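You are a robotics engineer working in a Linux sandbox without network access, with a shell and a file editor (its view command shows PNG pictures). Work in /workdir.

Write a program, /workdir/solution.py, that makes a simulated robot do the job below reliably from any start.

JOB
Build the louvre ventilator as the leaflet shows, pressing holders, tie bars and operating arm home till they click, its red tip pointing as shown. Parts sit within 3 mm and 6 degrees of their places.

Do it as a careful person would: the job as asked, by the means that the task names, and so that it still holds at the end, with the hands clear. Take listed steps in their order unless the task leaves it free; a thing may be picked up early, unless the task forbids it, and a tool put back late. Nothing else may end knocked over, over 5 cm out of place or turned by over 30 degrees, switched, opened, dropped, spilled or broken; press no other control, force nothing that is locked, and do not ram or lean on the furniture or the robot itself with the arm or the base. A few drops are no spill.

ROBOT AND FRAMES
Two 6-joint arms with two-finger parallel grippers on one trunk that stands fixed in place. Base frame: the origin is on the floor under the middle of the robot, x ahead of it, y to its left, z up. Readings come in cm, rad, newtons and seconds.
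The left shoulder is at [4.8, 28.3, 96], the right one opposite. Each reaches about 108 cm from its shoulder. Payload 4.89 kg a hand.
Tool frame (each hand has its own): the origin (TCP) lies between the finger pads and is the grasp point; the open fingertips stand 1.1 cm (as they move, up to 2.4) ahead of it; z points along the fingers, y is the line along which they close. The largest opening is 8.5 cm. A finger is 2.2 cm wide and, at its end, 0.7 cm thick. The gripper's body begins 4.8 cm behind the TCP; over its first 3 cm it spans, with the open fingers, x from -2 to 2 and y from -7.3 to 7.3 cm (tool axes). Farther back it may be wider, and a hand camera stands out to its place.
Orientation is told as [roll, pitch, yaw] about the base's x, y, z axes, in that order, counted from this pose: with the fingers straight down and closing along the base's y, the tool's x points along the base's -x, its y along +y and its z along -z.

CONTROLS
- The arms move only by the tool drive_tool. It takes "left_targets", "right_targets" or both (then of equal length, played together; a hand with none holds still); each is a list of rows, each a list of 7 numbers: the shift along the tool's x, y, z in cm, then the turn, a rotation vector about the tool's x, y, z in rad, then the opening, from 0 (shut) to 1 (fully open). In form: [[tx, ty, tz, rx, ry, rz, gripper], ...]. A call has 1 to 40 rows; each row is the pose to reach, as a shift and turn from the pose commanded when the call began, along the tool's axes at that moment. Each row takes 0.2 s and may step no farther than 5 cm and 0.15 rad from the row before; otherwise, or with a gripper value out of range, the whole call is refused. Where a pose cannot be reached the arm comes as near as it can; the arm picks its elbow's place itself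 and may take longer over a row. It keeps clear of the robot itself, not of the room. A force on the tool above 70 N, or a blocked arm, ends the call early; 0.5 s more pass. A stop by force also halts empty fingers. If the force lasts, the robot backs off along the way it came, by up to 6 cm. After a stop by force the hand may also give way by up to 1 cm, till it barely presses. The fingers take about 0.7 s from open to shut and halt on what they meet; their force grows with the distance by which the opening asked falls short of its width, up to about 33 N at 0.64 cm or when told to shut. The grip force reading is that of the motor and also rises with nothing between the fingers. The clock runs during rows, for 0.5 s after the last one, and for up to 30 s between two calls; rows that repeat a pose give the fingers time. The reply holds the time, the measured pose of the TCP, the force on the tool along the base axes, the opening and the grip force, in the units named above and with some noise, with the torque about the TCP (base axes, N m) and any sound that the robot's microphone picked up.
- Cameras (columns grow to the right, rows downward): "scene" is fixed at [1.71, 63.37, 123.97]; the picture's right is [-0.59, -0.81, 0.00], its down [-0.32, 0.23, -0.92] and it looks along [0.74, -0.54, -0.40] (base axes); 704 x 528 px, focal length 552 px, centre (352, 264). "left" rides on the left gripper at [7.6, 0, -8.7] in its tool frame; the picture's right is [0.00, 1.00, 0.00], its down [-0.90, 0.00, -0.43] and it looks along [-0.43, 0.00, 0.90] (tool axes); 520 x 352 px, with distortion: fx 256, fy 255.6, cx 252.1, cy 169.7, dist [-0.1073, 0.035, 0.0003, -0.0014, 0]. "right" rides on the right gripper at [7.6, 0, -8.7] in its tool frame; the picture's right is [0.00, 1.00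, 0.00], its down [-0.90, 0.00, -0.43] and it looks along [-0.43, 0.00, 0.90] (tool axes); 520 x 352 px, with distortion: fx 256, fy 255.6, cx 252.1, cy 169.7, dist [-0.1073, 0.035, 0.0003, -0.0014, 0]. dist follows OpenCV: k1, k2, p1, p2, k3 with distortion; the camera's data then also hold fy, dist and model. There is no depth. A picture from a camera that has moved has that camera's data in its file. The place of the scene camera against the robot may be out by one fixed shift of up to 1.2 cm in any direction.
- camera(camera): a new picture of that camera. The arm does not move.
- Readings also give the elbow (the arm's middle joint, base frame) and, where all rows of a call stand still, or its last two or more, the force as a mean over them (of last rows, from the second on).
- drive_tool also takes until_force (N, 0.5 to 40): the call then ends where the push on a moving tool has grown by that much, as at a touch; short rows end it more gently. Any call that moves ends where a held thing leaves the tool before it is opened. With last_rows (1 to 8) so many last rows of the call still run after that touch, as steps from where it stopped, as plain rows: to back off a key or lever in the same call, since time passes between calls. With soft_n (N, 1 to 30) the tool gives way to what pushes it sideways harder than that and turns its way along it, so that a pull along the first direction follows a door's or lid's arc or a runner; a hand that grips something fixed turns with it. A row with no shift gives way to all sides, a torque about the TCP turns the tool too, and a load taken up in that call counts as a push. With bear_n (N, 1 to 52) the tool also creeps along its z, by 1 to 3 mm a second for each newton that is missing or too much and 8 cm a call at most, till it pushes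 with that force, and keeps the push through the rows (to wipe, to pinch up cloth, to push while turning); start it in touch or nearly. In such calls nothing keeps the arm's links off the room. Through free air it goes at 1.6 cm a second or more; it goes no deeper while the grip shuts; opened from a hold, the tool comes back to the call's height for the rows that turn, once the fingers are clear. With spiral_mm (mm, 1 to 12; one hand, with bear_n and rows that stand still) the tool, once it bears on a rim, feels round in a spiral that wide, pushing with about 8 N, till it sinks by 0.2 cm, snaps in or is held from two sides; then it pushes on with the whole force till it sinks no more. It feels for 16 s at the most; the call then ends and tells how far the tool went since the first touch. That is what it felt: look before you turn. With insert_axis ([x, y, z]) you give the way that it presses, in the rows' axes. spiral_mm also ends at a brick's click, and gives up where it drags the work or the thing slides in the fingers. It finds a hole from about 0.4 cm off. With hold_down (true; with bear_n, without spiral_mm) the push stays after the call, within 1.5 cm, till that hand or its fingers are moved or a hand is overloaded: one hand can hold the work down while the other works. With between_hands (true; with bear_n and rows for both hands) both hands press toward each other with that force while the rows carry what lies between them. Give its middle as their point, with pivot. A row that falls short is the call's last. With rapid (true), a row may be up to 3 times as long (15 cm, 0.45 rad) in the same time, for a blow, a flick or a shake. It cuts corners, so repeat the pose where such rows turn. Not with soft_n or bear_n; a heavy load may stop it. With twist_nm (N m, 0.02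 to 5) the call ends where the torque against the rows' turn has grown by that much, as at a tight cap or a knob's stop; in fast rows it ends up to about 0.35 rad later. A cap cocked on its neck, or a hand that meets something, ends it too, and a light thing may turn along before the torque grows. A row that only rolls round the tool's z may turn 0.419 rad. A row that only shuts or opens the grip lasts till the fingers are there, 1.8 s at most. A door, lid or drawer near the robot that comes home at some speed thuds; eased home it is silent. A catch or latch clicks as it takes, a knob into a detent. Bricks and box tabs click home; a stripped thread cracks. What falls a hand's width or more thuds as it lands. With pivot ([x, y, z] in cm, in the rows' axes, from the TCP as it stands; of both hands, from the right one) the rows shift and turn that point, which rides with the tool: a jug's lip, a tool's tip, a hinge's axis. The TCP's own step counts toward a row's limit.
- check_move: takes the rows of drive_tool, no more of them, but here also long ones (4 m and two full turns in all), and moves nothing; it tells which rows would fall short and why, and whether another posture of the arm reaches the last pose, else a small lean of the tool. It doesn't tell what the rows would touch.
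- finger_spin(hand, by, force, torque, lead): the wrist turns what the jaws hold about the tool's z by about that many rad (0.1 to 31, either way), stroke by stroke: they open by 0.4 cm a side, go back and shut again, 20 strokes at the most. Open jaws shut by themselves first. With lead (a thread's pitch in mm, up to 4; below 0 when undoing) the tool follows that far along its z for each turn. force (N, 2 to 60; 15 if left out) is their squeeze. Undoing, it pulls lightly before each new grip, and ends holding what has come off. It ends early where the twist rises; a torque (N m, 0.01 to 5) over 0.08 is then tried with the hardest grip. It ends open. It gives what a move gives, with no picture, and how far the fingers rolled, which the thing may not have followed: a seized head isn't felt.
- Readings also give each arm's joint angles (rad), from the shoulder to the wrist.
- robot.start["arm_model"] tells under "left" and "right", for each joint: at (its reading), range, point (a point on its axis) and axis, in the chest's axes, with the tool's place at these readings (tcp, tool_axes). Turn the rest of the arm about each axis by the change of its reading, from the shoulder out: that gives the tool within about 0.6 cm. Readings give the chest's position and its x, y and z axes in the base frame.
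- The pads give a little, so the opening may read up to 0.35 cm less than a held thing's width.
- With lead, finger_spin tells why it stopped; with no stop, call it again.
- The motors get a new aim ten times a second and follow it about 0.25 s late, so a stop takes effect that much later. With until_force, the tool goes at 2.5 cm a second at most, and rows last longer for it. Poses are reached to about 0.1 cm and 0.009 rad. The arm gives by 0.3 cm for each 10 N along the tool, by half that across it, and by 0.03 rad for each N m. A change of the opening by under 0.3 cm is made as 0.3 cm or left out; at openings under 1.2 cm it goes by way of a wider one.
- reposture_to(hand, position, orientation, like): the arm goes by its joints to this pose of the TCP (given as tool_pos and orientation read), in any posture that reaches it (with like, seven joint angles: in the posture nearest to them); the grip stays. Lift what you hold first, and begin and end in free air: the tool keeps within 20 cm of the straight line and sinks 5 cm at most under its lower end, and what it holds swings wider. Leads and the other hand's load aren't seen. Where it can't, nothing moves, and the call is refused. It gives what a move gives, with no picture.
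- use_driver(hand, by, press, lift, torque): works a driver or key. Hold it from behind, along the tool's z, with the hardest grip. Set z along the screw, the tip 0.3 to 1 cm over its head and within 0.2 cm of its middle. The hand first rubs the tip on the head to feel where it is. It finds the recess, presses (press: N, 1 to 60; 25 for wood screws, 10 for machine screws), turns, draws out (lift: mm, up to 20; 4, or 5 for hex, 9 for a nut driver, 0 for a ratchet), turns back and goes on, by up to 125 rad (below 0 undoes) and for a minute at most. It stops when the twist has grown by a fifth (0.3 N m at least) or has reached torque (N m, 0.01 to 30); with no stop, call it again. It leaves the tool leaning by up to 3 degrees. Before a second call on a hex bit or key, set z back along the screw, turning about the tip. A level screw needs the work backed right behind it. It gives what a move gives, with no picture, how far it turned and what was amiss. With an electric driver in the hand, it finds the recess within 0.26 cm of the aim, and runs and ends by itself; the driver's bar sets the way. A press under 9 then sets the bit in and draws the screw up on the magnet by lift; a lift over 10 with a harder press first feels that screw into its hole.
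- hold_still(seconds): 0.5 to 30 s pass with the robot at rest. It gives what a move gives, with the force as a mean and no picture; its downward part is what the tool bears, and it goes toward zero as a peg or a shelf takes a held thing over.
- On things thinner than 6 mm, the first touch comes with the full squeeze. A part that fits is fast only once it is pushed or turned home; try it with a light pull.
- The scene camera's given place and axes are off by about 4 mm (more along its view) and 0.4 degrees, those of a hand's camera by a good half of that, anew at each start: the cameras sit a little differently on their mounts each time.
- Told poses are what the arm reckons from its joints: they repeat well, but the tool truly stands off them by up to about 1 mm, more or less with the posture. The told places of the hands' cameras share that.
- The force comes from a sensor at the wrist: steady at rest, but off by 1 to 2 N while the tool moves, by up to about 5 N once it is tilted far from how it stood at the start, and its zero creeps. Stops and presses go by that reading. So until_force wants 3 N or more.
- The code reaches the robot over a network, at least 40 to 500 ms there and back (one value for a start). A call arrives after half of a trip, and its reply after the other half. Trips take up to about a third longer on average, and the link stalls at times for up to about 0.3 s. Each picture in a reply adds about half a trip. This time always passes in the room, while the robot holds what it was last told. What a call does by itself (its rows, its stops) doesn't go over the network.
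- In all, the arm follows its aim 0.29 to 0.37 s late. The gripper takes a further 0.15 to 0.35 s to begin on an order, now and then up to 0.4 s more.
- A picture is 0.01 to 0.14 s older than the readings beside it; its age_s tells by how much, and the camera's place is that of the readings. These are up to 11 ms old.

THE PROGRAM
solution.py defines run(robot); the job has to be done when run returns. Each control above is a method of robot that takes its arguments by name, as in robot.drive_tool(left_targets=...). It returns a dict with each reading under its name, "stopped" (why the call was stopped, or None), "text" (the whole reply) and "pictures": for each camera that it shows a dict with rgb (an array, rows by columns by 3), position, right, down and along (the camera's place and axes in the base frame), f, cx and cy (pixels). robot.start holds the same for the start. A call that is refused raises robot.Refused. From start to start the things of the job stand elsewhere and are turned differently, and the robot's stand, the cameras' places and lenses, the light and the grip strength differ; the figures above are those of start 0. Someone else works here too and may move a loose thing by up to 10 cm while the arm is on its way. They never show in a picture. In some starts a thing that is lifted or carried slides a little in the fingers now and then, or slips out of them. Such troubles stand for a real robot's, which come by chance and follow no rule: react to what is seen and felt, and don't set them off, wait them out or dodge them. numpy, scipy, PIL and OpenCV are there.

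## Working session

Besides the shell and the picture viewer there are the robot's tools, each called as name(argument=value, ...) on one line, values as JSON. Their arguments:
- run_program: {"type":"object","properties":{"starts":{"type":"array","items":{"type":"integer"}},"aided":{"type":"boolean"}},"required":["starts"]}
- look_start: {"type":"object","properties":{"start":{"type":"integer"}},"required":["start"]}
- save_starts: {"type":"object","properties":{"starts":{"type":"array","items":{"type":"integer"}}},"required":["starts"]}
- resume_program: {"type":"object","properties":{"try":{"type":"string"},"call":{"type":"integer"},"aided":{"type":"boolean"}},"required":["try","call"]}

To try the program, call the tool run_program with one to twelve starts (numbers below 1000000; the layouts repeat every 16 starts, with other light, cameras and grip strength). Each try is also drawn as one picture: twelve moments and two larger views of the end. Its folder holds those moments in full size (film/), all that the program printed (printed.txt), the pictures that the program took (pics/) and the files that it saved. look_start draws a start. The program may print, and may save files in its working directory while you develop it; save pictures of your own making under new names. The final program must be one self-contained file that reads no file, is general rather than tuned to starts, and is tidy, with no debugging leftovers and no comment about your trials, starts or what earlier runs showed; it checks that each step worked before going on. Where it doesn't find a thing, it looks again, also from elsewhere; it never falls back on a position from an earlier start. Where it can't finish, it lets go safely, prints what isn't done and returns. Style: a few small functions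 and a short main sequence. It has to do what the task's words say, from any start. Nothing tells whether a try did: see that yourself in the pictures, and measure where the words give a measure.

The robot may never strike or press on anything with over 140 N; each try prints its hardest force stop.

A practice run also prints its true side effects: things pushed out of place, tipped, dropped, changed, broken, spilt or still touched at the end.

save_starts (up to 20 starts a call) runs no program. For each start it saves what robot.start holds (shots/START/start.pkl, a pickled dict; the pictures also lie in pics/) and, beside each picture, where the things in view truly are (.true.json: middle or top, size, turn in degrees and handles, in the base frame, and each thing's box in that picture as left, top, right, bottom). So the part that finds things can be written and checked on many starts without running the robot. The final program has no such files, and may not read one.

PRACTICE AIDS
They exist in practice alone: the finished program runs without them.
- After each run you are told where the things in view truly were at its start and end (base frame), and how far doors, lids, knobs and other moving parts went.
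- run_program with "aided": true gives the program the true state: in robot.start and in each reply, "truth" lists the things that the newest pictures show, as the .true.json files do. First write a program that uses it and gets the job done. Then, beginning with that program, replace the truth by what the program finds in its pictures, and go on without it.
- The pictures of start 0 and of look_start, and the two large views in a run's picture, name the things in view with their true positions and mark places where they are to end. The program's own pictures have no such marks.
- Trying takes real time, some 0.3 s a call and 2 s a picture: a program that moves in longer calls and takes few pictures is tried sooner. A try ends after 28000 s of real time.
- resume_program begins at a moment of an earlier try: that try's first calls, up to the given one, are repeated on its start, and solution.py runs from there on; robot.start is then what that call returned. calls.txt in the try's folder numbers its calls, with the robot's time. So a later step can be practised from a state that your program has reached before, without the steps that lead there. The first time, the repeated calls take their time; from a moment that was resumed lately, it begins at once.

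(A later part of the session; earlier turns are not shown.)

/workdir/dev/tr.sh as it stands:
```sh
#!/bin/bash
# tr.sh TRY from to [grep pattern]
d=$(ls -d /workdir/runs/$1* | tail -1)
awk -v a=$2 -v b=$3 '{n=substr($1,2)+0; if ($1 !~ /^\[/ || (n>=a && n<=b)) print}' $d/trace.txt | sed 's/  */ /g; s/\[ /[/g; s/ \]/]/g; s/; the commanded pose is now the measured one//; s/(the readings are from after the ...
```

```bash
cd /workdir && ls runs | tail -1; dev/tr.sh 036 0 9999 'FILLED|!!|nudge|locate|TEXT|choose \(|seated|pass_over|lay_aside|set_down|press_home|DROP' 200 | uniq | head -40
```

```text
036_start41
[331] choose ('left', array([69.64, 43.16, 74.8 , 0. , 0. , 6.09]), 'hold', array([0. , 0. , 6.6, 0. , 0. , 0.]), 0.0) 0.3s
[339] DROP [70.44 39.85 86.97 -0.1 -0.12 5.39]
[340] TEXT heard: thud
[340] !! fill Moved the slat was dropped on purpose
[346] seen_seated False [70.44 39.85 86.97 -0.1 -0.12 5.39] 0.2s
[346] locate slat False [70.44 39.85 86.97 -0.1 -0.12 5.39] 19.8s
[362] locate slat False [70.44 39.85 86.97 -0.1 -0.12 5.39] 62.9s
[378] locate slat False [70.44 39.85 86.97 -0.1 -0.12 5.39] 62.7s
[384] seen_seated False [70.44 39.85 86.97 -0.1 -0.12 5.39] 0.2s
[384] locate slat False [70.44 39.85 86.97 -0.1 -0.12 5.39] 19.1s
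[400] locate slat False [70.44 39.85 86.97 -0.1 -0.12 5.39] 62.3s
[416] locate slat False [70.44 39.85 86.97 -0.1 -0.12 5.39] 62.5s
[422] seen_seated False [70.44 39.85 86.97 -0.1 -0.12 5.39] 0.2s
[422] locate slat False [70.44 39.85 86.97 -0.1 -0.12 5.39] 19.3s
[438] locate slat False [70.44 39.85 86.97 -0.1 -0.12 5.39] 62.5s
[454] locate slat False [70.44 39.85 86.97 -0.1 -0.12 5.39] 60.8s
[460] seen_seated False [70.44 39.85 86.97 -0.1 -0.12 5.39] 0.2s
[460] locate slat False [70.44 39.85 86.97 -0.1 -0.12 5.39] 18.8s
[476] locate slat False [70.44 39.85 86.97 -0.1 -0.12 5.39] 61.5s
[492] locate slat False [70.44 39.85 86.97 -0.1 -0.12 5.39] 60.1s
[498] seen_seated False [70.44 39.85 86.97 -0.1 -0.12 5.39] 0.2s
[498] locate slat False [70.44 39.85 86.97 -0.1 -0.12 5.39] 18.7s
[514] locate slat False [70.44 39.85 86.97 -0.1 -0.12 5.39] 60.3s
[530] locate slat False [70.44 39.85 86.97 -0.1 -0.12 5.39] 60.8s
[536] seen_seated False [70.44 39.85 86.97 -0.1 -0.12 5.39] 0.2s
[536] locate slat False [70.44 39.85 86.97 -0.1 -0.12 5.39] 16.9s
[552] locate slat False [70.44 39.85 86.97 -0.1 -0.12 5.39] 58.1s
[568] locate slat False [70.44 39.85 86.97 -0.1 -0.12 5.39] 58.0s
```

```bash
cd /workdir && wc -l src/*.py && cat dev/build.sh && ls runs | tail -8
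```

```text
  231 src/1_shapes.py
  304 src/2_vision.py
  172 src/3_arms.py
  246 src/4_bench.py
  554 src/5_work.py
 1507 total
#!/bin/bash
# build.sh [dev [try call [stop]] | final]
cd /workdir; cat src/[0-9]_*.py > dev/core.py; cat dev/core.py dev/tail.py > dev/traced.py
[ "$1" = dev ] && cp dev/traced.py solution.py
[ -n "$2" ] && [ "$2" != - ] && sed -i "s/^_RESUME = None.*/_RESUME = ('$2', $3)/" solution.py
[ -n "$4" ] && sed -i "s/^_STOP = None.*/_STOP = $4/" solution.py
[ -n "$5" ] && sed -i "s/^_DROPS = .*/_DROPS = $5/" solution.py
[ "$1" = final ] && cp dev/core.py solution.py
true
035_start41
035_start42
035_start43
035_start44
035_start45
035_start46
035_start47
036_start41
```

```bash
cd /workdir && cat src/1_shapes.py src/2_vision.py
```

```text
"""Builds the louvre ventilator: holders, slats, tie bars and operating arm, in the leaflet's order.

Every thing is a known set of boxes. It is found by matching the edges of those boxes to the
pictures of the hand cameras, and it is looked at again just before it is taken or fitted.
Lengths are in cm, angles in rad, forces in N; a pose is a 4 x 4 matrix in the base frame.
"""
import collections
import contextlib
import functools
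import itertools

import cv2
import numpy as np
from numpy.linalg import inv, norm
from scipy import ndimage, optimize
from scipy.spatial.transform import Rotation

TABLE = 74.0
PITCH = 6.7          # from socket to socket along a row
ROW = 11.3           # from the middle of the frame to a row of sockets
FULL_OPENING = 8.5


# ---------------------------------------------------------------- poses

def pose(position=(0, 0, 0), turn=(0, 0, 0)):
    matrix = np.eye(4)
    matrix[:3, :3] = Rotation.from_rotvec(turn).as_matrix()
    matrix[:3, 3] = position
    return matrix


def shift(x=0.0, y=0.0, z=0.0):
    return pose((x, y, z))


def roll(angle):
    return pose(turn=(angle, 0, 0))


def pitch(angle):
    return pose(turn=(0, angle, 0))


def yaw(angle):
    return pose(turn=(0, 0, angle))


def carry(matrix, points):
    return np.asarray(points, float) @ matrix[:3, :3].T + matrix[:3, 3]


def turn_of(matrix):
    return Rotation.from_matrix(matrix[:3, :3]).as_rotvec()


def unit(vectors):
    return vectors / (norm(vectors, axis=-1, keepdims=True) + 1e-12)


# ---------------------------------------------------------------- shapes

def box(half_x, half_y, bottom, top, x=0.0, y=0.0):
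    return [(x - half_x, y - half_y, bottom), (x + half_x, y + half_y, top)]


def tube(outer, inner, bottom, top, x=0.0, y=0.0):
    """Four walls round an upright rectangular hole; outer and inner are half sizes."""
    thick, middle = np.subtract(outer, inner) / 2, np.add(outer, inner) / 2
    return [wall for side in (1, -1) for wall in (
        box(thick[0], outer[1], bottom, top, x + side * middle[0], y),
        box(inner[0], thick[1], bottom, top, x, y + side * middle[1]))]


class Shape:
    """A solid made of boxes, with points along its edges.

    paints name the colour of some of its boxes; holes are the middles and radii of round rims;
    within the box bevelled its edges are too soft to be seen.
    """

    def __init__(self, name, boxes, paints=(), holes=(), bevelled=box(0, 0, 0, 0)):
        self.name, self.paints = name, paints
        self.low, self.high = np.array(boxes, float).transpose(1, 0, 2)
        edges = [edge for corners in zip(self.low, self.high) for edge in self.box_edges(*corners)]
        points, tangents = (np.vstack(column) for column in zip(*edges))
        corner = self.is_corner(points, tangents) & ~((points > bevelled[0]) & (points < bevelled[1])).all(1)
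        rims = [self.hole_edge(*hole) for hole in holes]
        self.points = np.vstack([points[corner]] + [rim[0] for rim in rims])
        self.tangents = np.vstack([tangents[corner]] + [rim[1] for rim in rims])

    @staticmethod
    def box_edges(low, high):
        for axis, *ends in itertools.product(range(3), (low, high), (low, high)):
            length = high[axis] - low[axis]
            count = int(3.5 * np.sqrt(length)) + 1
            points = np.empty((count, 3))
            points[:, axis] = low[axis] + length * (np.arange(count) + 0.8) / (count + 0.6)
            for other, end in zip(((axis + 1) % 3, (axis + 2) % 3), ends):
                points[:, other] = end[other]
            yield points, np.tile(np.eye(3)[axis], (count, 1))

    @staticmethod
    def hole_edge(middle, radius):
        angles = np.linspace(0, 2 * np.pi, 12, endpoint=False)
        outward = np.c_[np.cos(angles), np.sin(angles), 0 * angles]
        return middle + radius * outward, np.cross((0, 0, 1), outward)

    def is_corner(self, points, tangents):
        """Tells true edges from seams: one or three of the four quarters round them are solid."""
        first, second = np.roll(tangents, 1, 1), np.roll(tangents, 2, 1)
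        solid = sum(self.distances(points + 0.01 * (a * first + b * second)) == 0
                    for a, b in itertools.product((1, -1), repeat=2))
        return solid % 2 == 1

    def distances(self, points):
        beyond = np.maximum(self.low - points[:, None], points[:, None] - self.high)
        return norm(np.maximum(beyond, 0), axis=2).min(1)


SOCKETS = [(row * ROW, k * PITCH) for row in (1, -1) for k in (2, 1, 0, -1, -2)]
TAB = (-5.0, -18.0)

FRAME = Shape('frame', [
    *tube((14.27, 18.97), (12.92, 17.03), 0, 3.55),
    *(box(1.61, 17.03, 0, 0.3, x=side * 11.31) for side in (1, -1)),
    *(wall for place in SOCKETS for wall in tube((1.49, 1.11), (0.84, 0.48), 0.3, 2.2, *place)),
    box(0.6, 0.25, 3.55, 4.8, *TAB)], paints=[('dark', 0), ('dark', 1), ('dark', 2), ('dark', 3)])
HOLDER = Shape('holder', [
    box(0.8, 0.45, 0, 1.6), box(1.1, 0.69, 1.6, 2.0), box(0.2, 0.25, 2.0, 9.9),
    box(1.1, 0.22, 2.0, 9.72, y=0.47), box(1.1, 0.22, 2.0, 9.72, y=-0.47), box(0.17, 0.17, 9.9, 10.9)],
    paints=[('grey', 3), ('grey', 4)], bevelled=box(1.2, 0.68, 9.2, 9.95))
SLAT = Shape('slat', [box(11.0, 0.2, 0, 7.6)], paints=[('green', 0)])
BAR = Shape('tie bar', [box(15.0, 0.7, 0, 1.0)], paints=[('grey', 0)],
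            holes=[((k * PITCH, 0, z), 0.25) for k in range(-2, 3) for z in (0.0, 1.0)])
LEVER = Shape('operating arm', [
    box(1.65, 0.77, 0.08, 1.42, x=6.27), box(1.72, 0.42, 0.45, 1.22, x=2.9),
    *tube((1.18, 0.79), (0.66, 0.31), 0, 1.55)], paints=[('red', 0), ('dark', 1), ('dark', 3)])
BLOCK = Shape('block', [box(12.0, 4.2, 0, 2.1)], paints=[('brown', 0)])
RACK = Shape('rack', [box(0.9, 9.45, 0, 2.9, x=side * 7.0) for side in (1, -1)])


def lying(shape, turn):
    """The pose of a shape, turned so, that lies on a level top with its middle over the origin."""
    points = carry(turn, shape.points)
    return pose(-(points.min(0) + points.max(0) * (1, 1, 0)) / (2, 2, 1)) @ turn


# The ways in which each kind of part can lie with its length along x.
LYING = {shape: [lying(shape, roll(k * np.pi / 2) @ pitch(np.pi / 2 * (shape is HOLDER))) for k in quarter_turns]
         for shape, quarter_turns in ((HOLDER, (1, 0)), (SLAT, (1,)), (BAR, (0, 1, 2)), (LEVER, (0, 1, 2)))}

# The seats in which each kind of part can rest on each stand.
SEATS = {
    (HOLDER, BLOCK): [shift(5.0 * k, 2.3 * side, 0.5) for k in range(-2, 3) for side in (1, -1)],
    (SLAT, RACK): [shift(0, 4.0 * k, 0.8) for k in range(-2, 3)],
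    (BAR, BLOCK): [shift(x, 0, 2.1) @ yaw(heading) for heading in (0, np.pi / 2) for x in (0, -7, 7)],
    (BAR, RACK): [shift(0, y, 2.9) for y in (-6, 6)],
    (LEVER, BLOCK): [shift(x, 0, 2.1) @ yaw(k * np.pi / 4) @ way
                     for way in LYING[LEVER][:2] for x in (0, -6, 6) for k in range(8)],
}


def fingertip(opening):
    """How far the fingertips stand ahead of the TCP."""
    return np.sqrt(5.75 ** 2 - (opening / 2 - 0.57) ** 2) - 3.3


@functools.lru_cache(maxsize=None)
def gripper_shape(opening):
    tip, half = fingertip(opening), opening / 2
    fingers = [link for side in (1, -1) for link in (
        box(1.1, 0.37, tip - 3.75, tip, y=side * (half + 0.37)),
        box(0.8, 0.6, tip - 3.75, tip - 1.9, y=side * (half + 0.8)),
        box(1.4, 0.9, tip - 4.15, tip - 3.75, y=side * (half + 0.9)),
        box(1.4, 1.25, tip - 4.6, tip - 4.15, y=side * (half + 1.25)),
        box(1.95, 1.3 + 0.15 * half, tip - 5.6, tip - 4.6, y=side * (1.8 + 0.85 * half)),
        box(1.95, 1.85 + 0.14 * half, tip - 6.6, tip - 5.6, y=side * (2.35 + 0.59 * half)),
        box(1.95, 2.0 + half / 8, -9.5, tip - 6.6, y=side * (half * 0.125 + 4.3)))]
    return Shape('gripper', [*fingers, box(3.6, 3.9, -19.0, -7.0), box(2.0, 1.8, -11.5, -7.6, x=7.9)])


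class Thing:
    """A shape somewhere in the room; it moves with its base (a thing or a hand), if it has one."""

    def __init__(self, shape, where, base=None):
        self.shape = shape
        self.put(where, base)

    def put(self, where, base):
        self.base = base
        self.local = where if base is None else inv(base.pose) @ where

    @property
    def pose(self):
        return self.local if self.base is None else self.base.pose @ self.local

    @property
    def outline(self):
        return carry(self.pose, self.shape.points)

    @property
    def middle(self):
        return carry(self.pose, (self.shape.low.min(0) + self.shape.high.max(0)) / 2)

    @property
    def upright(self):
        return self.pose[2, 2] > 0.75

    def distance(self, points, limit):
        """The least distance from the points to this thing, or the limit if that is less."""
        points = carry(inv(self.pose), points)
        low, high = self.shape.low.min(0) - limit, self.shape.high.max(0) + limit
        points = points[((points > low) & (points < high)).all(1)]
        return min(limit, self.shape.distances(points).min()) if len(points) else limit

    def gap(self, other, limit):
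        return min(self.distance(other.outline, limit), other.distance(self.outline, limit))

    def hides(self, points, eye, margin=-0.01):
        """Which of the points this thing, grown by the margin, hides from the eye."""
        back = inv(self.pose)
        points = carry(back, points)
        sight = (carry(back, eye) - points + 1e-9)[:, None]
        first = (self.shape.low - margin - points[:, None]) / sight
        second = (self.shape.high + margin - points[:, None]) / sight
        enter, leave = np.minimum(first, second).max(2), np.maximum(first, second).min(2)
        before_lens = 1 - 2.5 / norm(sight, axis=2)
        return (np.minimum(leave, before_lens) > np.maximum(enter, 0)).any(1)


# ---------------------------------------------------------------- vision

FINE = 0.25          # pixels between the samples across an edge
CELL = 0.35          # cm between the places that a search tries
WORK_AREA = (50.0, 122.0, -72.0, 66.0)

# Where each paint begins and is full, in log brightness, red-green and green-blue against the table.
PAINTS = {'dark': (0, -0.45, -0.85), 'grey': (2, -0.03, -0.12), 'green': (1, -0.08, -0.16),
          'brown': (1, 0.02, 0.08), 'red': (1, 0.35, 0.7)}


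class Picture:
    """One picture of a hand camera, with the grippers as they stood when it was taken."""

    def __init__(self, data, arm, grippers):
        self.arm, self.grippers = arm, grippers
        self.rgb = np.asarray(data['rgb'], np.float32)
        self.focal = np.array([data['f'], data.get('fy', data['f'])])
        self.centre = np.array([data['cx'], data['cy']])
        self.lens = np.array(data.get('dist', np.zeros(5)), float)
        axes = np.array([data['right'], data['down'], data['along']], float).T
        self.told = pose(data['position'], Rotation.from_matrix(axes).as_rotvec())
        self.channels = self.rgb @ np.float32([[0.33, 0.8, 0], [0.34, -0.8, 0.8], [0.33, 0, -0.8]])
        grain = np.median(norm(np.diff(self.channels, axis=1), axis=2))
        self.faint = max(2.5, 0.9 * grain)

    @property
    def pose(self):
        return self.told @ self.arm.mount

    def project(self, points, mount=None):
        camera = self.pose if mount is None else self.told @ mount
        seen = carry(inv(camera), points)
        x, y = (np.clip(seen[..., k] / np.maximum(seen[..., 2], 0.5), -1.6, 1.6) for k in (0, 1))
        k1, k2, p1, p2, k3 = self.lens
        square = x * x + y * y
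        radial = 1 + square * (k1 + square * (k2 + square * k3))
        return self.centre + self.focal * np.stack([
            x * radial + 2 * p1 * x * y + p2 * (square + 2 * x * x),
            y * radial + 2 * p2 * x * y + p1 * (square + 2 * y * y)], -1)

    def shows(self, points, things=()):
        """Which of the points lie in the picture, hidden neither by a gripper nor by the things."""
        pixels, eye = self.project(points), self.pose[:3, 3]
        shown = ((pixels > 4) & (pixels < np.array(self.rgb.shape[1::-1]) - 5)).all(1)
        shown &= (points - eye) @ self.pose[:3, 2] > 3
        for thing in (*self.grippers, *things):
            shown[shown] = ~thing.hides(points[shown], eye, 0.1 if thing in self.grippers else -0.01)
        return shown

    def edge_strength(self, pixels, normals, reach):
        """Offsets along each normal, and how clearly an edge peaks at each of them (0 to 1)."""
        offsets = FINE * np.arange(-round(reach / FINE) - 3, round(reach / FINE) + 4)
        lines = pixels[:, None] + offsets[:, None] * normals[:, None]
        along = normals[:, None, ::-1] * (1, -1)
        values = sum(sample(self.channels, lines + k * along, cv2.INTER_CUBIC) for k in (-1, 0, 1)) / 3
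        slope = norm(values[:, 4:] - values[:, :-4], axis=2)
        before, here, after = slope[:, :-2], slope[:, 1:-1], slope[:, 2:]
        peak = (here >= before) & (here > after)
        vertex = 0.5 * (before - after) / np.minimum(before - 2 * here + after, -1e-6)
        return offsets[3:-3] + FINE * vertex * peak, peak * here ** 2 / (here ** 2 + (2 * self.faint) ** 2)

    def tints(self):
        """Log brightness, red-green and green-blue of each pixel, less those of the table."""
        red, green, blue = np.log(cv2.GaussianBlur(self.rgb, (0, 0), 0.7) + 6).transpose(2, 0, 1)
        tints = np.dstack([(red + green + blue) / 3, red - green, green - blue])
        table = grid((62, 105, -55, 55), 1.5, TABLE).reshape(-1, 3)
        table = table[self.shows(table)]
        on_table = sample(tints, self.project(table)[None])[0] if len(table) > 50 else tints.reshape(-1, 3)
        return tints - np.median(on_table[on_table[:, 0] >= np.median(on_table[:, 0])], axis=0)

    def paint(self, name):
        channel, none, full = PAINTS[name]
        amount = np.clip((self.tints[..., channel] - none) / (full - none), 0, 1)
        return amount if name in ('dark', 'red') else amount * (1 - self.paint('dark'))


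def sample(image, pixels, method=cv2.INTER_LINEAR):
    return cv2.remap(image, pixels.astype(np.float32), None, method, borderMode=cv2.BORDER_REPLICATE)


def grid(area, step, height):
    x, y = np.meshgrid(np.arange(area[0], area[1], step), np.arange(area[2], area[3], step), indexing='ij')
    return np.dstack([x, y, np.full_like(x, height, float)])


class Fit:
    """The pose near a thing's present one at which its edges best match the pictures.

    spread tells how far it may be off along and about its own axes, or those of the pose axes
    (0: not at all); members are the things that move with it, scene those that may hide it.
    support (0 to 1) tells how well the edges match, count how many points on them are in view.
    """

    def __init__(self, thing, pictures, scene, spread, members=(), axes=None):
        self.start = thing.pose if axes is None else axes
        self.pose = thing.pose
        self.free = np.flatnonzero(spread)
        self.spread = np.array(spread, float)[self.free]
        self.values = np.zeros(len(self.free))
        self.views = [view for view in (self.view(picture, [thing, *members], scene) for picture in pictures)
                      if len(view[1]) >= 6]
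        self.count = sum(len(points) for _, points, _ in self.views)
        self.support = self.weakest = 0.0
        if self.count:
            self.pivot = np.vstack([points for _, points, _ in self.views]).mean(0) * (axes is None)
            outcomes = []
            for self.values in self.sweep():
                for reach in (2.5, 1.5, 1.0):
                    self.refine(reach)
                outcomes.append((self.support - 0.01 * norm(self.values / self.spread), self.values))
            self.values = max(outcomes, key=lambda outcome: outcome[0])[1]
            self.refine(1.0)
            self.pose = self.pose_at(self.values) @ inv(self.start) @ self.pose

    def view(self, picture, things, scene):
        """The edge points that the picture shows and their directions, in the axes of the fit."""
        points = np.vstack([thing.outline for thing in things])
        tangents = np.vstack([thing.shape.tangents @ thing.pose[:3, :3].T for thing in things])
        end_on = np.abs((unit(points - picture.pose[:3, 3]) * tangents).sum(1)) > 0.96
        shown = picture.shows(points, {*things, *scene}) & ~end_on
        return picture, carry(inv(self.start), points[shown]), tangents[shown] @ self.start[:3, :3]

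    def pose_at(self, values):
        full = np.zeros(6)
        full[self.free] = values
        return self.start @ pose(self.pivot + full[:3], full[3:]) @ pose(-self.pivot)

    def across_edges(self):
        """For each picture: the points' pixels, their normals, and their travel per free value."""
        here = self.pose_at(self.values)
        for picture, points, tangents in self.views:
            pixels = picture.project(carry(here, points))
            along = unit(picture.project(carry(here, points + 0.02 * tangents)) - pixels)
            normals = along[:, ::-1] * (1, -1)
            travel = [((picture.project(carry(self.pose_at(self.values + step), points)) - pixels) * normals).sum(1)
                      for step in 1e-4 * np.eye(len(self.free))]
            yield picture, pixels, normals, np.array(travel).T / 1e-4

    def sweep(self):
        """Values worth refining: the present ones, and the best on a grid of the three that tell most."""
        views = list(self.across_edges())
        travel = np.vstack([view[3] for view in views])
        spans = np.percentile(np.abs(travel), 85, axis=0) * self.spread
        swept = np.argsort(-spans)[:3]
        steps = np.clip(np.ceil(spans[swept] / 0.9), 1, 14).astype(int)
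        tries = np.array(list(itertools.product(*(np.linspace(-1, 1, 2 * n + 1) for n in steps))))
        reach = min(45, np.ceil(spans[swept].sum()) + 2)
        strength = np.vstack([picture.edge_strength(pixels, normals, reach)[1]
                              for picture, pixels, normals, _ in views])
        some = np.random.default_rng(0).permutation(len(travel))[:600]
        width = max(1.3, 1.4 * (spans[swept] / steps).max()) / FINE
        hill = (np.arange(-int(width), int(width) + 1) / width) ** 2
        strength = ndimage.grey_dilation(strength[some], structure=-hill[None]).astype(np.float32)
        strength[:, [0, -1]] = strength.mean()
        moves = (tries * self.spread[swept] / FINE).astype(np.float32) @ travel[some][:, swept].T.astype(np.float32)
        columns = np.clip(moves + strength.shape[1] / 2, 0, strength.shape[1] - 1).astype(np.int16)
        scores = strength[np.arange(len(some)), columns].mean(1).reshape(2 * steps + 1)
        peaks = np.flatnonzero(scores == ndimage.maximum_filter(scores, 3))
        peaks = peaks[np.argsort(-scores.flat[peaks])[:4]]
        starts = np.zeros((len(peaks) + 1, len(self.free)))
        starts[1:, swept] = tries[peaks] * self.spread[swept]
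        return starts

    def refine(self, reach):
        """Pairs each point with the clearest edge within reach and solves for the free values."""
        self.matches, rows = [], []
        for (picture, pixels, normals, travel), view in zip(self.across_edges(), self.views):
            offsets, strength = picture.edge_strength(pixels, normals, 1.5 * reach)
            best = np.arange(len(pixels)), (strength * np.exp(-0.5 * (offsets / reach) ** 2)).argmax(1)
            self.matches.append((picture, view[1], pixels + offsets[best][:, None] * normals, normals, strength[best]))
            rows.append(np.c_[travel, offsets[best], strength[best]])
        travel, offsets, strength = np.split(np.vstack(rows), [-2, -1], axis=1)
        step, prior = np.zeros((len(self.free), 1)), np.diag(4 / self.spread ** 2)
        for _ in range(6):
            weighted = travel * strength / (1 + ((offsets - travel @ step) / (0.4 * reach)) ** 2)
            step = np.linalg.solve(weighted.T @ travel + prior, weighted.T @ offsets - prior @ self.values[:, None])
        self.values = self.values + step[:, 0]
        matched = strength * np.exp(-0.5 * ((offsets - travel @ step) / 0.6) ** 2)
        telling = np.abs(travel) + 0.02 * np.abs(travel).mean(0) + 1e-9
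        self.support = float(matched.mean())
        self.weakest = float(((matched * telling).sum(0) / telling.sum(0)).min())


def calibrate(arm, frame, pictures, scene):
    """Finds how the camera truly sits on the hand from its views of the frame; places the frame."""
    fits = [Fit(frame, [picture], scene, (1.2, 1.2, 0.4, 0.012, 0.012, 0.03)) for picture in pictures]
    matches = [fit.matches[0] for fit in fits if fit.count > 150 and fit.support > 0.3]

    def placed(values):
        return frame.pose @ pose((*values[:2], 0), (0, 0, values[2])), pose(values[3:6], values[6:])

    def misses(values):
        where, mount = placed(values)
        return np.concatenate([((picture.project(carry(where, points), mount) - pixels) * normals).sum(1) * strength
                               for picture, points, pixels, normals, strength in matches]
                              + [values[3:] / np.repeat((1.0, 0.02), 3)])

    if len(matches) < 3:
        return False
    where, arm.mount = placed(optimize.least_squares(misses, np.zeros(9), loss='cauchy', f_scale=0.4, x_scale='jac').x)
    frame.put(where, None)
    return True


def plan_view(pictures, area, height, layer):
    """A layer of the pictures as seen from straight above at that height, averaged over them."""
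    places = grid(area, CELL, height)
    total, weight = 0, 0.3
    for picture in pictures:
        few = places[::4, ::4]
        shown = picture.shows(few.reshape(-1, 3)).reshape(few.shape[:2])
        shown = ndimage.binary_erosion(shown, border_value=1).repeat(4, 0).repeat(4, 1)
        shown = shown[:places.shape[0], :places.shape[1]] * (45 / norm(places - picture.pose[:3, 3], axis=2)) ** 2
        total, weight = total + shown * layer(picture, picture.project(places)), weight + shown
    return total / weight


def edge_layer(picture, pixels):
    """Edges as complex numbers: twice the angle of their normal, and their clearness as size."""
    above = sample(cv2.GaussianBlur(picture.channels, (0, 0), 0.6), pixels)
    slope = (np.gradient(above, axis=0) + 1j * np.gradient(above, axis=1))
    edges = (slope ** 2).sum(2) / ((np.abs(slope) ** 2).sum(2) + (2.5 * picture.faint) ** 2)
    return ndimage.gaussian_filter(edges, 0.6)


def paint_map(pictures, area, height, name):
    """Where a paint shows at that height; wide stretches of grey are paper, not parts."""
    amount = plan_view(pictures, area, height, lambda picture, pixels: sample(picture.paint(name), pixels))
    return amount - ndimage.grey_opening(ndimage.gaussian_filter(amount, 1), 11).clip(0, amount) * (name == 'grey')


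def probes(things):
    """Places about the origin, by height and kind, where the things show an edge or a paint from above."""
    edges, paints = collections.defaultdict(list), collections.defaultdict(list)
    for thing in things:
        shape, outline = thing.shape, thing.outline
        tangents = np.abs(shape.tangents @ thing.pose[:3, :3].T)
        upper = ~thing.hides(outline + (0, 0, 0.05), thing.middle + (0, 0, 1e4), 0.02)
        upper &= (tangents[:, 2] < 0.7) & (tangents[:, :2].min(1) < 0.1)
        for point, tangent in zip(outline[upper], tangents[upper]):
            edges[round(2 * point[2]) / 2, -1 if tangent[0] > 0.5 else 1].append(point[:2])
        up = np.abs(thing.pose[2, :3]).argmax()
        for paint, index in shape.paints:
            low, high = shape.low[index], shape.high[index]
            inset = np.minimum(0.5, 0.4 * (high - low))
            sides = list(np.linspace(low + inset, high - inset, 4).T)
            sides[up] = [high[up] if thing.pose[2, up] > 0 else low[up]]
            for point in carry(thing.pose, list(itertools.product(*sides))):
                paints[round(2 * point[2]) / 2, paint].append(point[:2])
    most = max(len(points) for points in edges.values())
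    return ({key: points[::1 + most // 50] for key, points in edges.items() if len(points) > 0.2 * most},
            {key: points[::1 + len(points) // 110 * 2] for key, points in paints.items()})


def summed(layer, places, heading):
    """For every cell, the sum of the layer over the places about it, turned by the heading."""
    cells = np.rint(np.array(places) @ yaw(heading)[:2, :2].T / CELL).astype(int)
    rim = np.abs(cells).max()
    padded, total = np.pad(layer.astype(np.float32), rim), np.zeros(layer.shape, np.float32)
    for row, column in cells + rim:
        total += padded[row:row + layer.shape[0], column:column + layer.shape[1]]
    return total


def search(thing, members, pictures, area, rest):
    """The likeliest poses in the area for the thing, if it lies in that rest pose over the table."""
    before = thing.pose, thing.base
    thing.put(shift(z=TABLE) @ rest, None)
    edges, paints = probes([thing, *members])
    radius = norm(np.vstack([part.outline for part in (thing, *members)])[:, :2], axis=1).max()
    thing.put(*before)
    edge_maps = {height: plan_view(pictures, area, height, edge_layer) for height in {key[0] for key in edges}}
    paint_maps = {key: paint_map(pictures, area, *key) for key in paints}
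    whole_turn = thing.shape in (LEVER, HOLDER) or abs(rest[2, 0]) > 0.01
    best = chosen = 0
    for heading in np.arange(0, np.pi * (1 + whole_turn), min(0.12, 0.55 / radius)):
        edge = sum(summed(sign * (edge_maps[height] * np.exp(-2j * heading)).real, places, heading)
                   for (height, sign), places in edges.items()) / sum(map(len, edges.values()))
        score = 0.1 + np.maximum(edge, 0)
        for name in {key[1] for key in paints}:
            keys = [key for key in paints if key[1] == name]
            paint = sum(summed(paint_maps[key], paints[key], heading) for key in keys)
            score = score * paint / sum(len(paints[key]) for key in keys)
        best, chosen = np.maximum(best, score), np.where(score > best, heading, chosen)
    peaks = np.argwhere((best == ndimage.maximum_filter(best, 9)) & (best > 0.002))
    peaks = sorted(map(tuple, peaks), key=lambda cell: -best[cell])[:40]
    places = grid(area, CELL, TABLE)
    return [shift(*places[cell]) @ yaw(chosen[cell]) @ rest for cell in peaks]


def perches(shape):
    """How a fallen part may rest, with the ways in which it may be turned there.

    Its ends lie on the table, the block, the slats, the pins, or higher; a holder may also stand.
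    """
    length = np.ptp(shape.points, axis=0).max()
    slopes = [shift(z=low + rise / 2) @ pitch(np.arcsin(rise / length))
              for low in (0, 2.1, 10.2, 11.4) for rise in np.arange(0, min(16 - low, 0.6 * length), 1.2)]
    standing = [(shift(z=low), [np.eye(4)]) for low in (0, 2.1) if shape is HOLDER]
    return [(slope, LYING[shape][:2]) for slope in slopes] + standing
```

```bash
cd /workdir && cat src/3_arms.py src/4_bench.py
```

```text
# ---------------------------------------------------------------- arms

DOWN = pitch(np.pi)                      # fingers straight down, camera on the robot's side
CAMERA = shift(7.6, 0, -8.7) @ pitch(-0.4453)
REACH = 80.6                             # shoulder to wrist, a little short of the stretched arm
ROLL_LIMIT = 2.98
LINK_RADII = np.array([4.5, 7.5, 3.0, 5.5, 7.0, 7.0, 7.0, 6.0, 6.0, 6.0, 7.5, 7.5])
ABOVE_ALL = TABLE + 13.0                 # a little over the tallest part
SLACK = 1.15                             # how much wider than a part the fingers open to take it
EASE = 0.7                               # and to let it go


class Trouble(Exception):
    """A step did not work."""


class Moved(Trouble):
    """A thing is no longer where it was."""

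    def __init__(self, thing, how='is not where it was'):
        super().__init__(f'the {thing.shape.name} {how}')
        self.thing = thing


def between(start, goal, fraction):
    step = inv(start) @ goal
    return start @ pose(fraction * step[:3, 3], fraction * turn_of(step))


def subdivided(start, poses, stride=4.0):
    """The way from start through the poses, in steps that one row may take."""
    way = []
    for goal in poses:
        step = inv(start) @ goal
        count = int(max(norm(step[:3, 3]) / stride, norm(turn_of(step)) / 0.125)) + 1
        way += [between(start, goal, k / count) for k in range(1, count + 1)]
        start = goal
    return way


def sweep(start, goal, long_way):
    """Poses from start to goal that turn about the vertical, so that what is held stays upright."""
    relative = goal @ inv(start)
    *_, z, w = Rotation.from_matrix(relative[:3, :3]).as_quat(canonical=True)
    spin = 2 * np.arctan2(z, w)
    rest = turn_of(yaw(-spin) @ relative)
    spin -= long_way * np.copysign(2 * np.pi, spin)
    offset = goal[:3, 3] - start[:3, 3]
    count = int(max(norm(offset) / 3.6, (abs(spin) + norm(rest)) / 0.115)) + 1
    return [pose(start[:3, 3] + t * offset) @ yaw(t * spin) @ pose(turn=t * rest) @ pose(turn=turn_of(start))
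            for t in np.linspace(0, 1, count + 1)]


class Arm:
    """One arm: its readings, what it can reach, and its plain moves."""

    def __init__(self, robot, name):
        self.robot, self.name = robot, name
        self.side = 1 if name == 'left' else -1
        self.shoulder = np.add(robot.start['chest position'], (6.0, 42.0 * self.side, 0.0))
        self.parking = shift(52, 52 * self.side, 106) @ DOWN
        self.mount = np.eye(4)
        self.opening = FULL_OPENING
        self.part, self.part_width, self.origin = None, 0.0, None
        self.clicks = 0
        self.read(robot.start)

    def read(self, reply):
        turn = Rotation.from_euler('xyz', reply[f'{self.name}_orientation']).as_rotvec()
        self.pose = pose(reply[f'{self.name}_tool_pos'], turn) @ DOWN
        self.load = np.array([*reply[f'{self.name}_force'], *reply[f'{self.name}_moment']], float)
        self.width = reply[f'{self.name}_gripper_width']
        self.stopped = reply['stopped']
        self.clicks += any(line.startswith('heard') and ('snap' in line or 'click' in line)
                           for line in reply['text'].splitlines())

    def gripper(self, tool=None, opening=None):
        opening = np.clip(self.width if opening is None else opening, 0, FULL_OPENING)
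        return Thing(gripper_shape(round(float(opening), 1)), self.pose if tool is None else tool)

    def posture(self, tool):
        """For a pose of the tool: the reach to spare, the last joint's angle, and points on the arm."""
        tip, ahead = tool[:3, 3], tool[:3, 2]
        third = tip - 24.2 * ahead
        flat = (third - self.shoulder)[:2]
        swing = np.arctan2(flat[1], flat[0]) + self.side * np.arcsin(13.4 / max(norm(flat), 14))
        across = np.array([-np.sin(swing), np.cos(swing), 0])
        link = unit(np.cross(ahead, across))
        second = third - 10 * link
        first = second + 13.4 * self.side * across
        span, outward = norm(first - self.shoulder), unit(first - self.shoulder)
        along = (42.5 ** 2 - 39.2 ** 2 + span ** 2) / (2 * span)
        elbow = self.shoulder + along * outward + np.sqrt(max(42.5 ** 2 - along ** 2, 0)) * np.cross(outward, across)
        points = np.array([tip, tip - 6 * ahead, (tool @ CAMERA)[:3, 3], tip - 15 * ahead, third, second,
                           *np.linspace(first, elbow, 5), elbow - 13.8 * self.side * across])
        return REACH - span, np.arctan2(tool[:3, 1] @ link, -tool[:3, 0] @ link), points

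    def spare(self, tool):
        """The reach to spare at a pose; below zero if the arm or its last joint cannot get there."""
        spare, angle, _ = self.posture(tool)
        return min(spare, 20 * (ROLL_LIMIT - abs(angle)), 40 * (0.9 - abs(tool[1, 2])))

    def within_reach(self, tool):
        """The pose, drawn level toward the shoulder as far as needed to reach it."""
        for _ in range(3):
            inward = unit((self.shoulder - tool[:3, 3]) * (1, 1, 0))
            tool = pose(inward * 1.1 * max(0, 0.3 - self.posture(tool)[0])) @ tool
        return tool

    def gap(self, tool, other, other_tool=None):
        """The room between this arm, with its tool at that pose, and the other arm."""
        mine, theirs = self.posture(tool)[2], other.posture(other.pose if other_tool is None else other_tool)[2]
        return (norm(mine[:, None] - theirs, axis=2) - LINK_RADII[:, None] - LINK_RADII).min()

    def drive(self, poses, hold=2, stride=4.0, **options):
        """Moves the tool through the poses and stays for some rows; false if it was stopped."""
        way = subdivided(self.pose, poses, stride)
        way += way[-1:] * hold
        while way:
            steps = [inv(self.pose) @ goal for goal in way[:40]]
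            steps = list(itertools.takewhile(lambda step: norm(turn_of(step)) < 1.5, steps))
            rows = [[*map(float, (*step[:3, 3], *turn_of(step))), self.opening / FULL_OPENING] for step in steps]
            try:
                self.read(self.robot.drive_tool(**{f'{self.name}_targets': rows}, **options))
            except self.robot.Refused as refusal:
                raise Trouble(f'a move of the {self.name} arm was refused: {refusal}')
            self.check_hold()
            if self.stopped:
                return False
            way = subdivided(self.pose, way[len(steps):], stride + 0.5)
        return True

    def move(self, poses, **options):
        """A drive that nothing should stop."""
        if not self.drive(poses, **options):
            raise Trouble(f'the {self.name} arm was stopped: {self.stopped}')

    def settle(self, goal, points=((0, 0, 0),), tolerance=0.05, tries=4):
        """Moves to the goal, and again until the points (in the tool's axes) are as near as asked."""
        for _ in range(tries):
            self.move([goal])
            if norm((carry(self.pose, points) - carry(goal, points)) * (1, 1, 0.4), axis=1).max() < tolerance:
                return

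    def check_hold(self):
        if self.part and (self.width < self.part_width - 0.25 or 'left the tool' in str(self.stopped)):
            part, self.part = self.part, None
            part.put(part.pose, None)
            raise Moved(part, 'has slipped out of the fingers')

    def set_opening(self, opening):
        self.opening = opening
        self.drive([self.pose])

    def rise(self, height):
        """Straight up as far as the arm reaches, then drawn in toward the shoulder."""
        self.drive([self.within_reach(shift(z=z) @ self.pose) for z in np.linspace(0, height, 4)[1:]], stride=2.5)

    def withdraw(self, margin=0.5):
        """Takes the hand, and what it holds, up above all things."""
        lowest = min(thing.outline[:, 2].min() for thing in (self.gripper(), self.part) if thing)
        if lowest < ABOVE_ALL + margin:
            self.rise(ABOVE_ALL + margin - lowest)

    def release(self, where, base):
        """Opens the fingers a little, leaving the part there, and withdraws."""
        part, self.part = self.part, None
        part.put(where, base)
        self.set_opening(self.part_width + EASE)
        self.withdraw()


# ---------------------------------------------------------------- the bench

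# How well the edges of a thing must match for it to count as found.
SURE = {FRAME: 0.42, BLOCK: 0.42, RACK: 0.5, BAR: 0.58, LEVER: 0.52, HOLDER: 0.45, SLAT: 0.45}
SURE_ASTRAY = 0.6        # for a part that may lie anywhere and any way
BEYOND_DOUBT = 0.78


def looking_at(point, distance, heading, tilt):
    """The pose of a tool whose camera, turned so and tilted so from straight down, looks at the point."""
    camera = pose(point) @ yaw(heading) @ pitch(-tilt) @ DOWN @ shift(z=-distance)
    return camera @ inv(CAMERA)


def level_spread(thing, reach, turn):
    """The spread of a fit that lets a thing slide and turn on what it rests on."""
    up = np.abs(thing.pose[2, :3]) > 0.75
    return (*(reach * ~up), *(turn * up))


def can_rest(shape, where, things):
    """Whether a shape at that pose rests on the table or on one of the things, and stands in none."""
    core = (shape.low + shape.high) / 2 + np.linspace(-0.3, 0.3, 25)[:, None, None] * (shape.high - shape.low)
    if any(thing.distance(carry(where, core.reshape(-1, 3)), 0.1) == 0 for thing in things):
        return False
    body = Thing(shape, where)
    return body.outline[:, 2].min() < TABLE + 0.8 or any(body.gap(thing, 1.2) < 1.2 for thing in things)


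class Bench:
    """Both arms and everything known to be on the table."""

    def __init__(self, robot, places):
        self.robot, self.places = robot, places
        self.arms = [Arm(robot, 'left'), Arm(robot, 'right')]
        self.things = []
        self.missing = []
        self.frame = Thing(FRAME, np.eye(4))
        self.far_limit = np.inf

    def other(self, arm):
        return self.arms[arm is self.arms[0]]

    def members(self, thing):
        return [member for member in self.things if member.base is thing]

    def free_seats(self, part):
        """Where on the stands there is room for the part."""
        seats = (Thing(part.shape, stand.pose @ seat, stand) for stand in self.things
                 for seat in SEATS.get((part.shape, stand.shape), ()))
        return [seat for seat in seats
                if all(seat.gap(thing, 1) >= 1 for thing in self.things if thing not in (seat.base, part))]

    # moving

    def clearance(self, arm, tool, opening=None, things=None, limit=1.5):
        """The room between the arm at that pose, with what it holds, and the things and the table."""
        moving = [arm.gripper(tool, opening)]
        if arm.part:
            moving.append(Thing(arm.part.shape, tool @ arm.part.local))
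        wrist = arm.posture(tool)[2][4:8]
        lowest = min(wrist[:, 2].min() - 7, *(thing.outline[:, 2].min() for thing in moving))
        room = min(limit, lowest - TABLE)
        if lowest < ABOVE_ALL + 0.2:
            for thing in self.things if things is None else things:
                if thing is not arm.part:
                    room = min(room, thing.distance(wrist, limit + 7) - 7, *(thing.gap(body, limit) for body in moving))
        return room

    def drawn_back(self, arm, tool):
        """The pose, drawn toward the robot so that it is in reach and keeps off the leaflet."""
        points = arm.gripper(tool).outline
        if arm.part:
            points = np.vstack([points, carry(tool @ arm.part.local, arm.part.shape.points)])
        excess = (points[:, 0] - self.far_limit - 0.3 * (points[:, 2] - ABOVE_ALL)).max()
        return arm.within_reach(shift(x=-max(0, excess)) @ tool)

    def route(self, arm, goal):
        """Poses that lead to the goal clear of all things."""
        needed = min(0.8, self.clearance(arm, arm.pose) - 0.1, self.clearance(arm, goal) - 0.1)
        for lift, long_way in itertools.product((0, 4, 9, 15), (False, True)):
            middle = [self.drawn_back(arm, shift(z=lift) @ tool) for tool in sweep(arm.pose, goal, long_way)]
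            way = subdivided(arm.pose, [*middle, goal])
            angles = np.array([arm.posture(tool)[1] for tool in (arm.pose, *way)])
            if np.abs(np.diff(angles)).max() < 1 and all(self.clearance(arm, tool) >= needed for tool in way):
                return way
        raise Trouble(f'no clear way for the {arm.name} arm')

    def travel(self, arm, goal):
        """Takes the tool to a pose above the things; the other arm first makes way if need be."""
        way, other = self.route(arm, arm.within_reach(goal)), self.other(arm)
        if min(arm.gap(tool, other) for tool in way) < 2.5:
            self.park(other)
        arm.move(way)

    def park(self, arm):
        arm.move(self.route(arm, arm.parking))

    # looking

    def picture(self, arm):
        data = self.robot.camera(camera=arm.name)['pictures'][arm.name]
        return Picture(data, arm, [hand.gripper() for hand in self.arms])

    def picture_from(self, arm, tool):
        if not arm.part:
            arm.opening = FULL_OPENING
        self.travel(arm, tool)
        return self.picture(arm)

    def overview(self, back=0.0):
        """Pictures of the whole table from high up."""
        return [self.picture_from(arm, shift(x - back, y * arm.side, 110) @ DOWN) for arm in self.arms
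                for x, y in ((60, 44), (80, 42), (78, 14), (60, 14))]

    def views_of(self, point, distance):
        """Pictures of a place from three sides, by the nearer of the free hands."""
        arm = min(self.arms, key=lambda arm: (bool(arm.part), norm(point - arm.shoulder)))
        views = [looking_at(carry(pose(point) @ yaw(heading), (4, 0, 0)), distance, heading, 0.4)
                 for heading in np.array((0.9, 0, -1.3)) * arm.side]
        return [self.picture_from(arm, self.drawn_back(arm, tool)) for tool in views]

    def locate(self, thing, pictures, area=WORK_AREA, astray=False):
        """Searches the area for a thing on the table, or for one astray in any rest; true if it is found."""
        shape, members = thing.shape, self.members(thing)
        scene = [other for other in self.things if other is not thing and other not in members]
        length = np.ptp(shape.points, axis=0).max()
        spread = (2.5 if shape in (BAR, RACK) else 0.8, 0.8, 0.4 * astray,
                  0.1 * astray, 0.6 / length * astray, 1.2 / length)
        needed = SURE_ASTRAY if astray else SURE[shape]
        best, support, base = thing.pose, needed, thing.base
        for rest, ways in perches(shape) if astray else [(np.eye(4), [np.eye(4)])]:
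            candidates = search(thing, members, pictures, area, rest @ ways[0])
            free = (where @ inv(ways[0]) for where in candidates if can_rest(shape, where, scene))
            for where, way in itertools.product(itertools.islice(free, 6), ways):
                thing.put(where @ way, None)
                fit = Fit(thing, pictures, scene, spread, members, axes=where)
                if fit.count > 100 and fit.support > support and can_rest(shape, fit.pose, scene):
                    best, support, base = fit.pose, fit.support, None
            if support > BEYOND_DOUBT:
                break
        thing.put(best @ yaw(np.pi * (shape is FRAME and best[0, 0] < 0)), base)
        if support > needed and thing not in self.things:
            self.things.append(thing)
        return support > needed

    def look_for(self, thing, pictures, area=WORK_AREA, astray=False):
        """Finds a thing in the pictures, or else in new ones of the whole table."""
        if not (self.locate(thing, pictures, area, astray)
                or any(self.locate(thing, self.overview(back), WORK_AREA, astray) for back in (3, 7))):
            raise Trouble(f'cannot find the {thing.shape.name}')

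    def seen_seated(self, part, pictures):
        """Whether the part is in a free seat or in one of its places; if so, it is put there."""
        places = [place for place in self.places if place.shape is part.shape and place.part in (None, part)]
        seats = self.free_seats(part) + [Thing(part.shape, place.target(self.frame), self.frame) for place in places]
        scene = [thing for thing in self.things if thing is not part]
        fits = [(Fit(seat, pictures, scene, (0.3, 0.3, 0.6, 0.03, 0.03, 0.02)), seat) for seat in seats]
        fit, seat = max(fits, key=lambda pair: pair[0].support * (pair[0].count > 100))
        if fit.count > 100 and fit.support > SURE[part.shape] + 0.1 and fit.weakest > SURE[part.shape]:
            part.put(fit.pose, seat.base)
            return True
        return False

    def find_again(self, thing):
        """Finds a thing that has been moved or has fallen, and first what it stood on."""
        if thing.base:
            self.find_again(thing.base)
        x, y, _ = thing.middle
        half = 14 + np.ptp(thing.shape.points, axis=0).max() / 2
        pictures, is_part = self.views_of((x, y, TABLE + 3), 36), thing.shape in LYING
        if not (is_part and self.seen_seated(thing, pictures)):
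            self.look_for(thing, pictures, (x - half, x + half, y - half, y + half), is_part)

    def confirm(self, thing, pictures, spread, axes=None):
        """Corrects where a thing is; the pictures must show it about there."""
        fit = Fit(thing, pictures, self.things, spread, self.members(thing), axes)
        if fit.count < 25 or fit.weakest < SURE[thing.shape] - 0.12:
            raise Moved(thing)
        thing.put(fit.pose, thing.base)

    def check_frame(self, picture):
        """Corrects where the frame is for the hand that took the picture."""
        kept, turned = (Fit(self.frame, [picture], self.things, spread, self.members(self.frame))
                        for spread in ((0.3, 0.3, 0, 0, 0, 0), (1.0, 1.0, 0, 0, 0, 0.04)))
        fit = turned if turned.support > kept.support + 0.03 else kept
        if fit.weakest < SURE[FRAME] - 0.06:
            raise Moved(self.frame)
        self.frame.put(fit.pose, None)
        return picture

    def placed_by_frame(self, picture):
        """The picture, with its camera's place corrected by the frame that it shows."""
        fit = Fit(self.frame, [picture], self.things, (0.3, 0.3, 0.15, 0.002, 0.002, 0.004), self.members(self.frame))
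        if fit.count > 100 and fit.support > SURE[FRAME]:
            picture.told = self.frame.pose @ inv(fit.pose) @ picture.told
        return picture

    def look_at_work(self, arm, watched):
        own = self.check_frame(self.picture(arm))
        return [own, self.placed_by_frame(self.picture(self.other(arm)))] if watched else [own]

    def post_watcher(self, arm, part, tools):
        """Sets the other hand where it best sees the part from the side; false if there is no room."""
        watcher, options = self.other(arm), []
        hiding = [thing for thing in self.things if thing is not arm.part] + [part, arm.gripper(tools[-1])]
        for heading, tilt, distance in itertools.product(np.arange(0, 1.7, 0.4), (0.9, 1.1), (25, 30, 36, 44)):
            tool = self.drawn_back(watcher, looking_at(part.middle + (0, 0, 2.5), distance, arm.side * heading, tilt))
            if watcher.spare(tool) > 0 and min(watcher.gap(tool, arm, at) for at in tools) > 3.5:
                hidden = np.any([thing.hides(part.outline, (tool @ CAMERA)[:3, 3]) for thing in hiding], axis=0)
                broadside = 1.5 - abs(tool[:3, 1] @ tools[-1][:3, 1])
                options.append(((~hidden).mean() * broadside ** 0.5 / distance ** 0.7, tool))
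        watcher.opening = FULL_OPENING
        for _, tool in sorted(options, key=lambda option: -option[0]):
            if self.clearance(watcher, tool, FULL_OPENING) >= 1.2:
                way = self.route(watcher, tool)
                if min(watcher.gap(step, arm) for step in way) > 2:
                    return watcher.drive(way)
        return False

    def survey(self):
        """Finds the frame, calibrates both hand cameras on it, and finds all the parts."""
        for arm in self.arms:
            arm.rise(110 - arm.pose[2, 3])
        pictures = self.overview()
        self.look_for(self.frame, pictures)
        self.far_limit = self.frame.middle[0] + 19
        for arm in self.arms:
            self.calibrate_camera(arm)
        for shape, stand in ((HOLDER, Thing(BLOCK, np.eye(4))), (SLAT, Thing(RACK, np.eye(4)))):
            self.things += [Thing(shape, seat, stand) for seat in SEATS[shape, stand.shape]]
            self.look_for(stand, pictures)
        for shape in (LEVER, BAR, BAR):
            self.look_for(Thing(shape, np.eye(4)), pictures)

    def calibrate_camera(self, arm):
        views = ((-3, 34, 0, 0.45), (-4, 30, -1.3, 0.45), (-6, 29, 0, 0.15), (-6, 29, 1.2, 0.45), (3, 31, 0, 0.9))
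        for _ in range(3):
            tools = [looking_at(self.frame.middle + (x, 0, 0), distance, heading * arm.side, tilt)
                     for x, distance, heading, tilt in views]
            if calibrate(arm, self.frame, [self.picture_from(arm, tool) for tool in tools], self.things):
                return
            self.find_again(self.frame)
        raise Trouble(f'cannot calibrate the {arm.name} camera')
```

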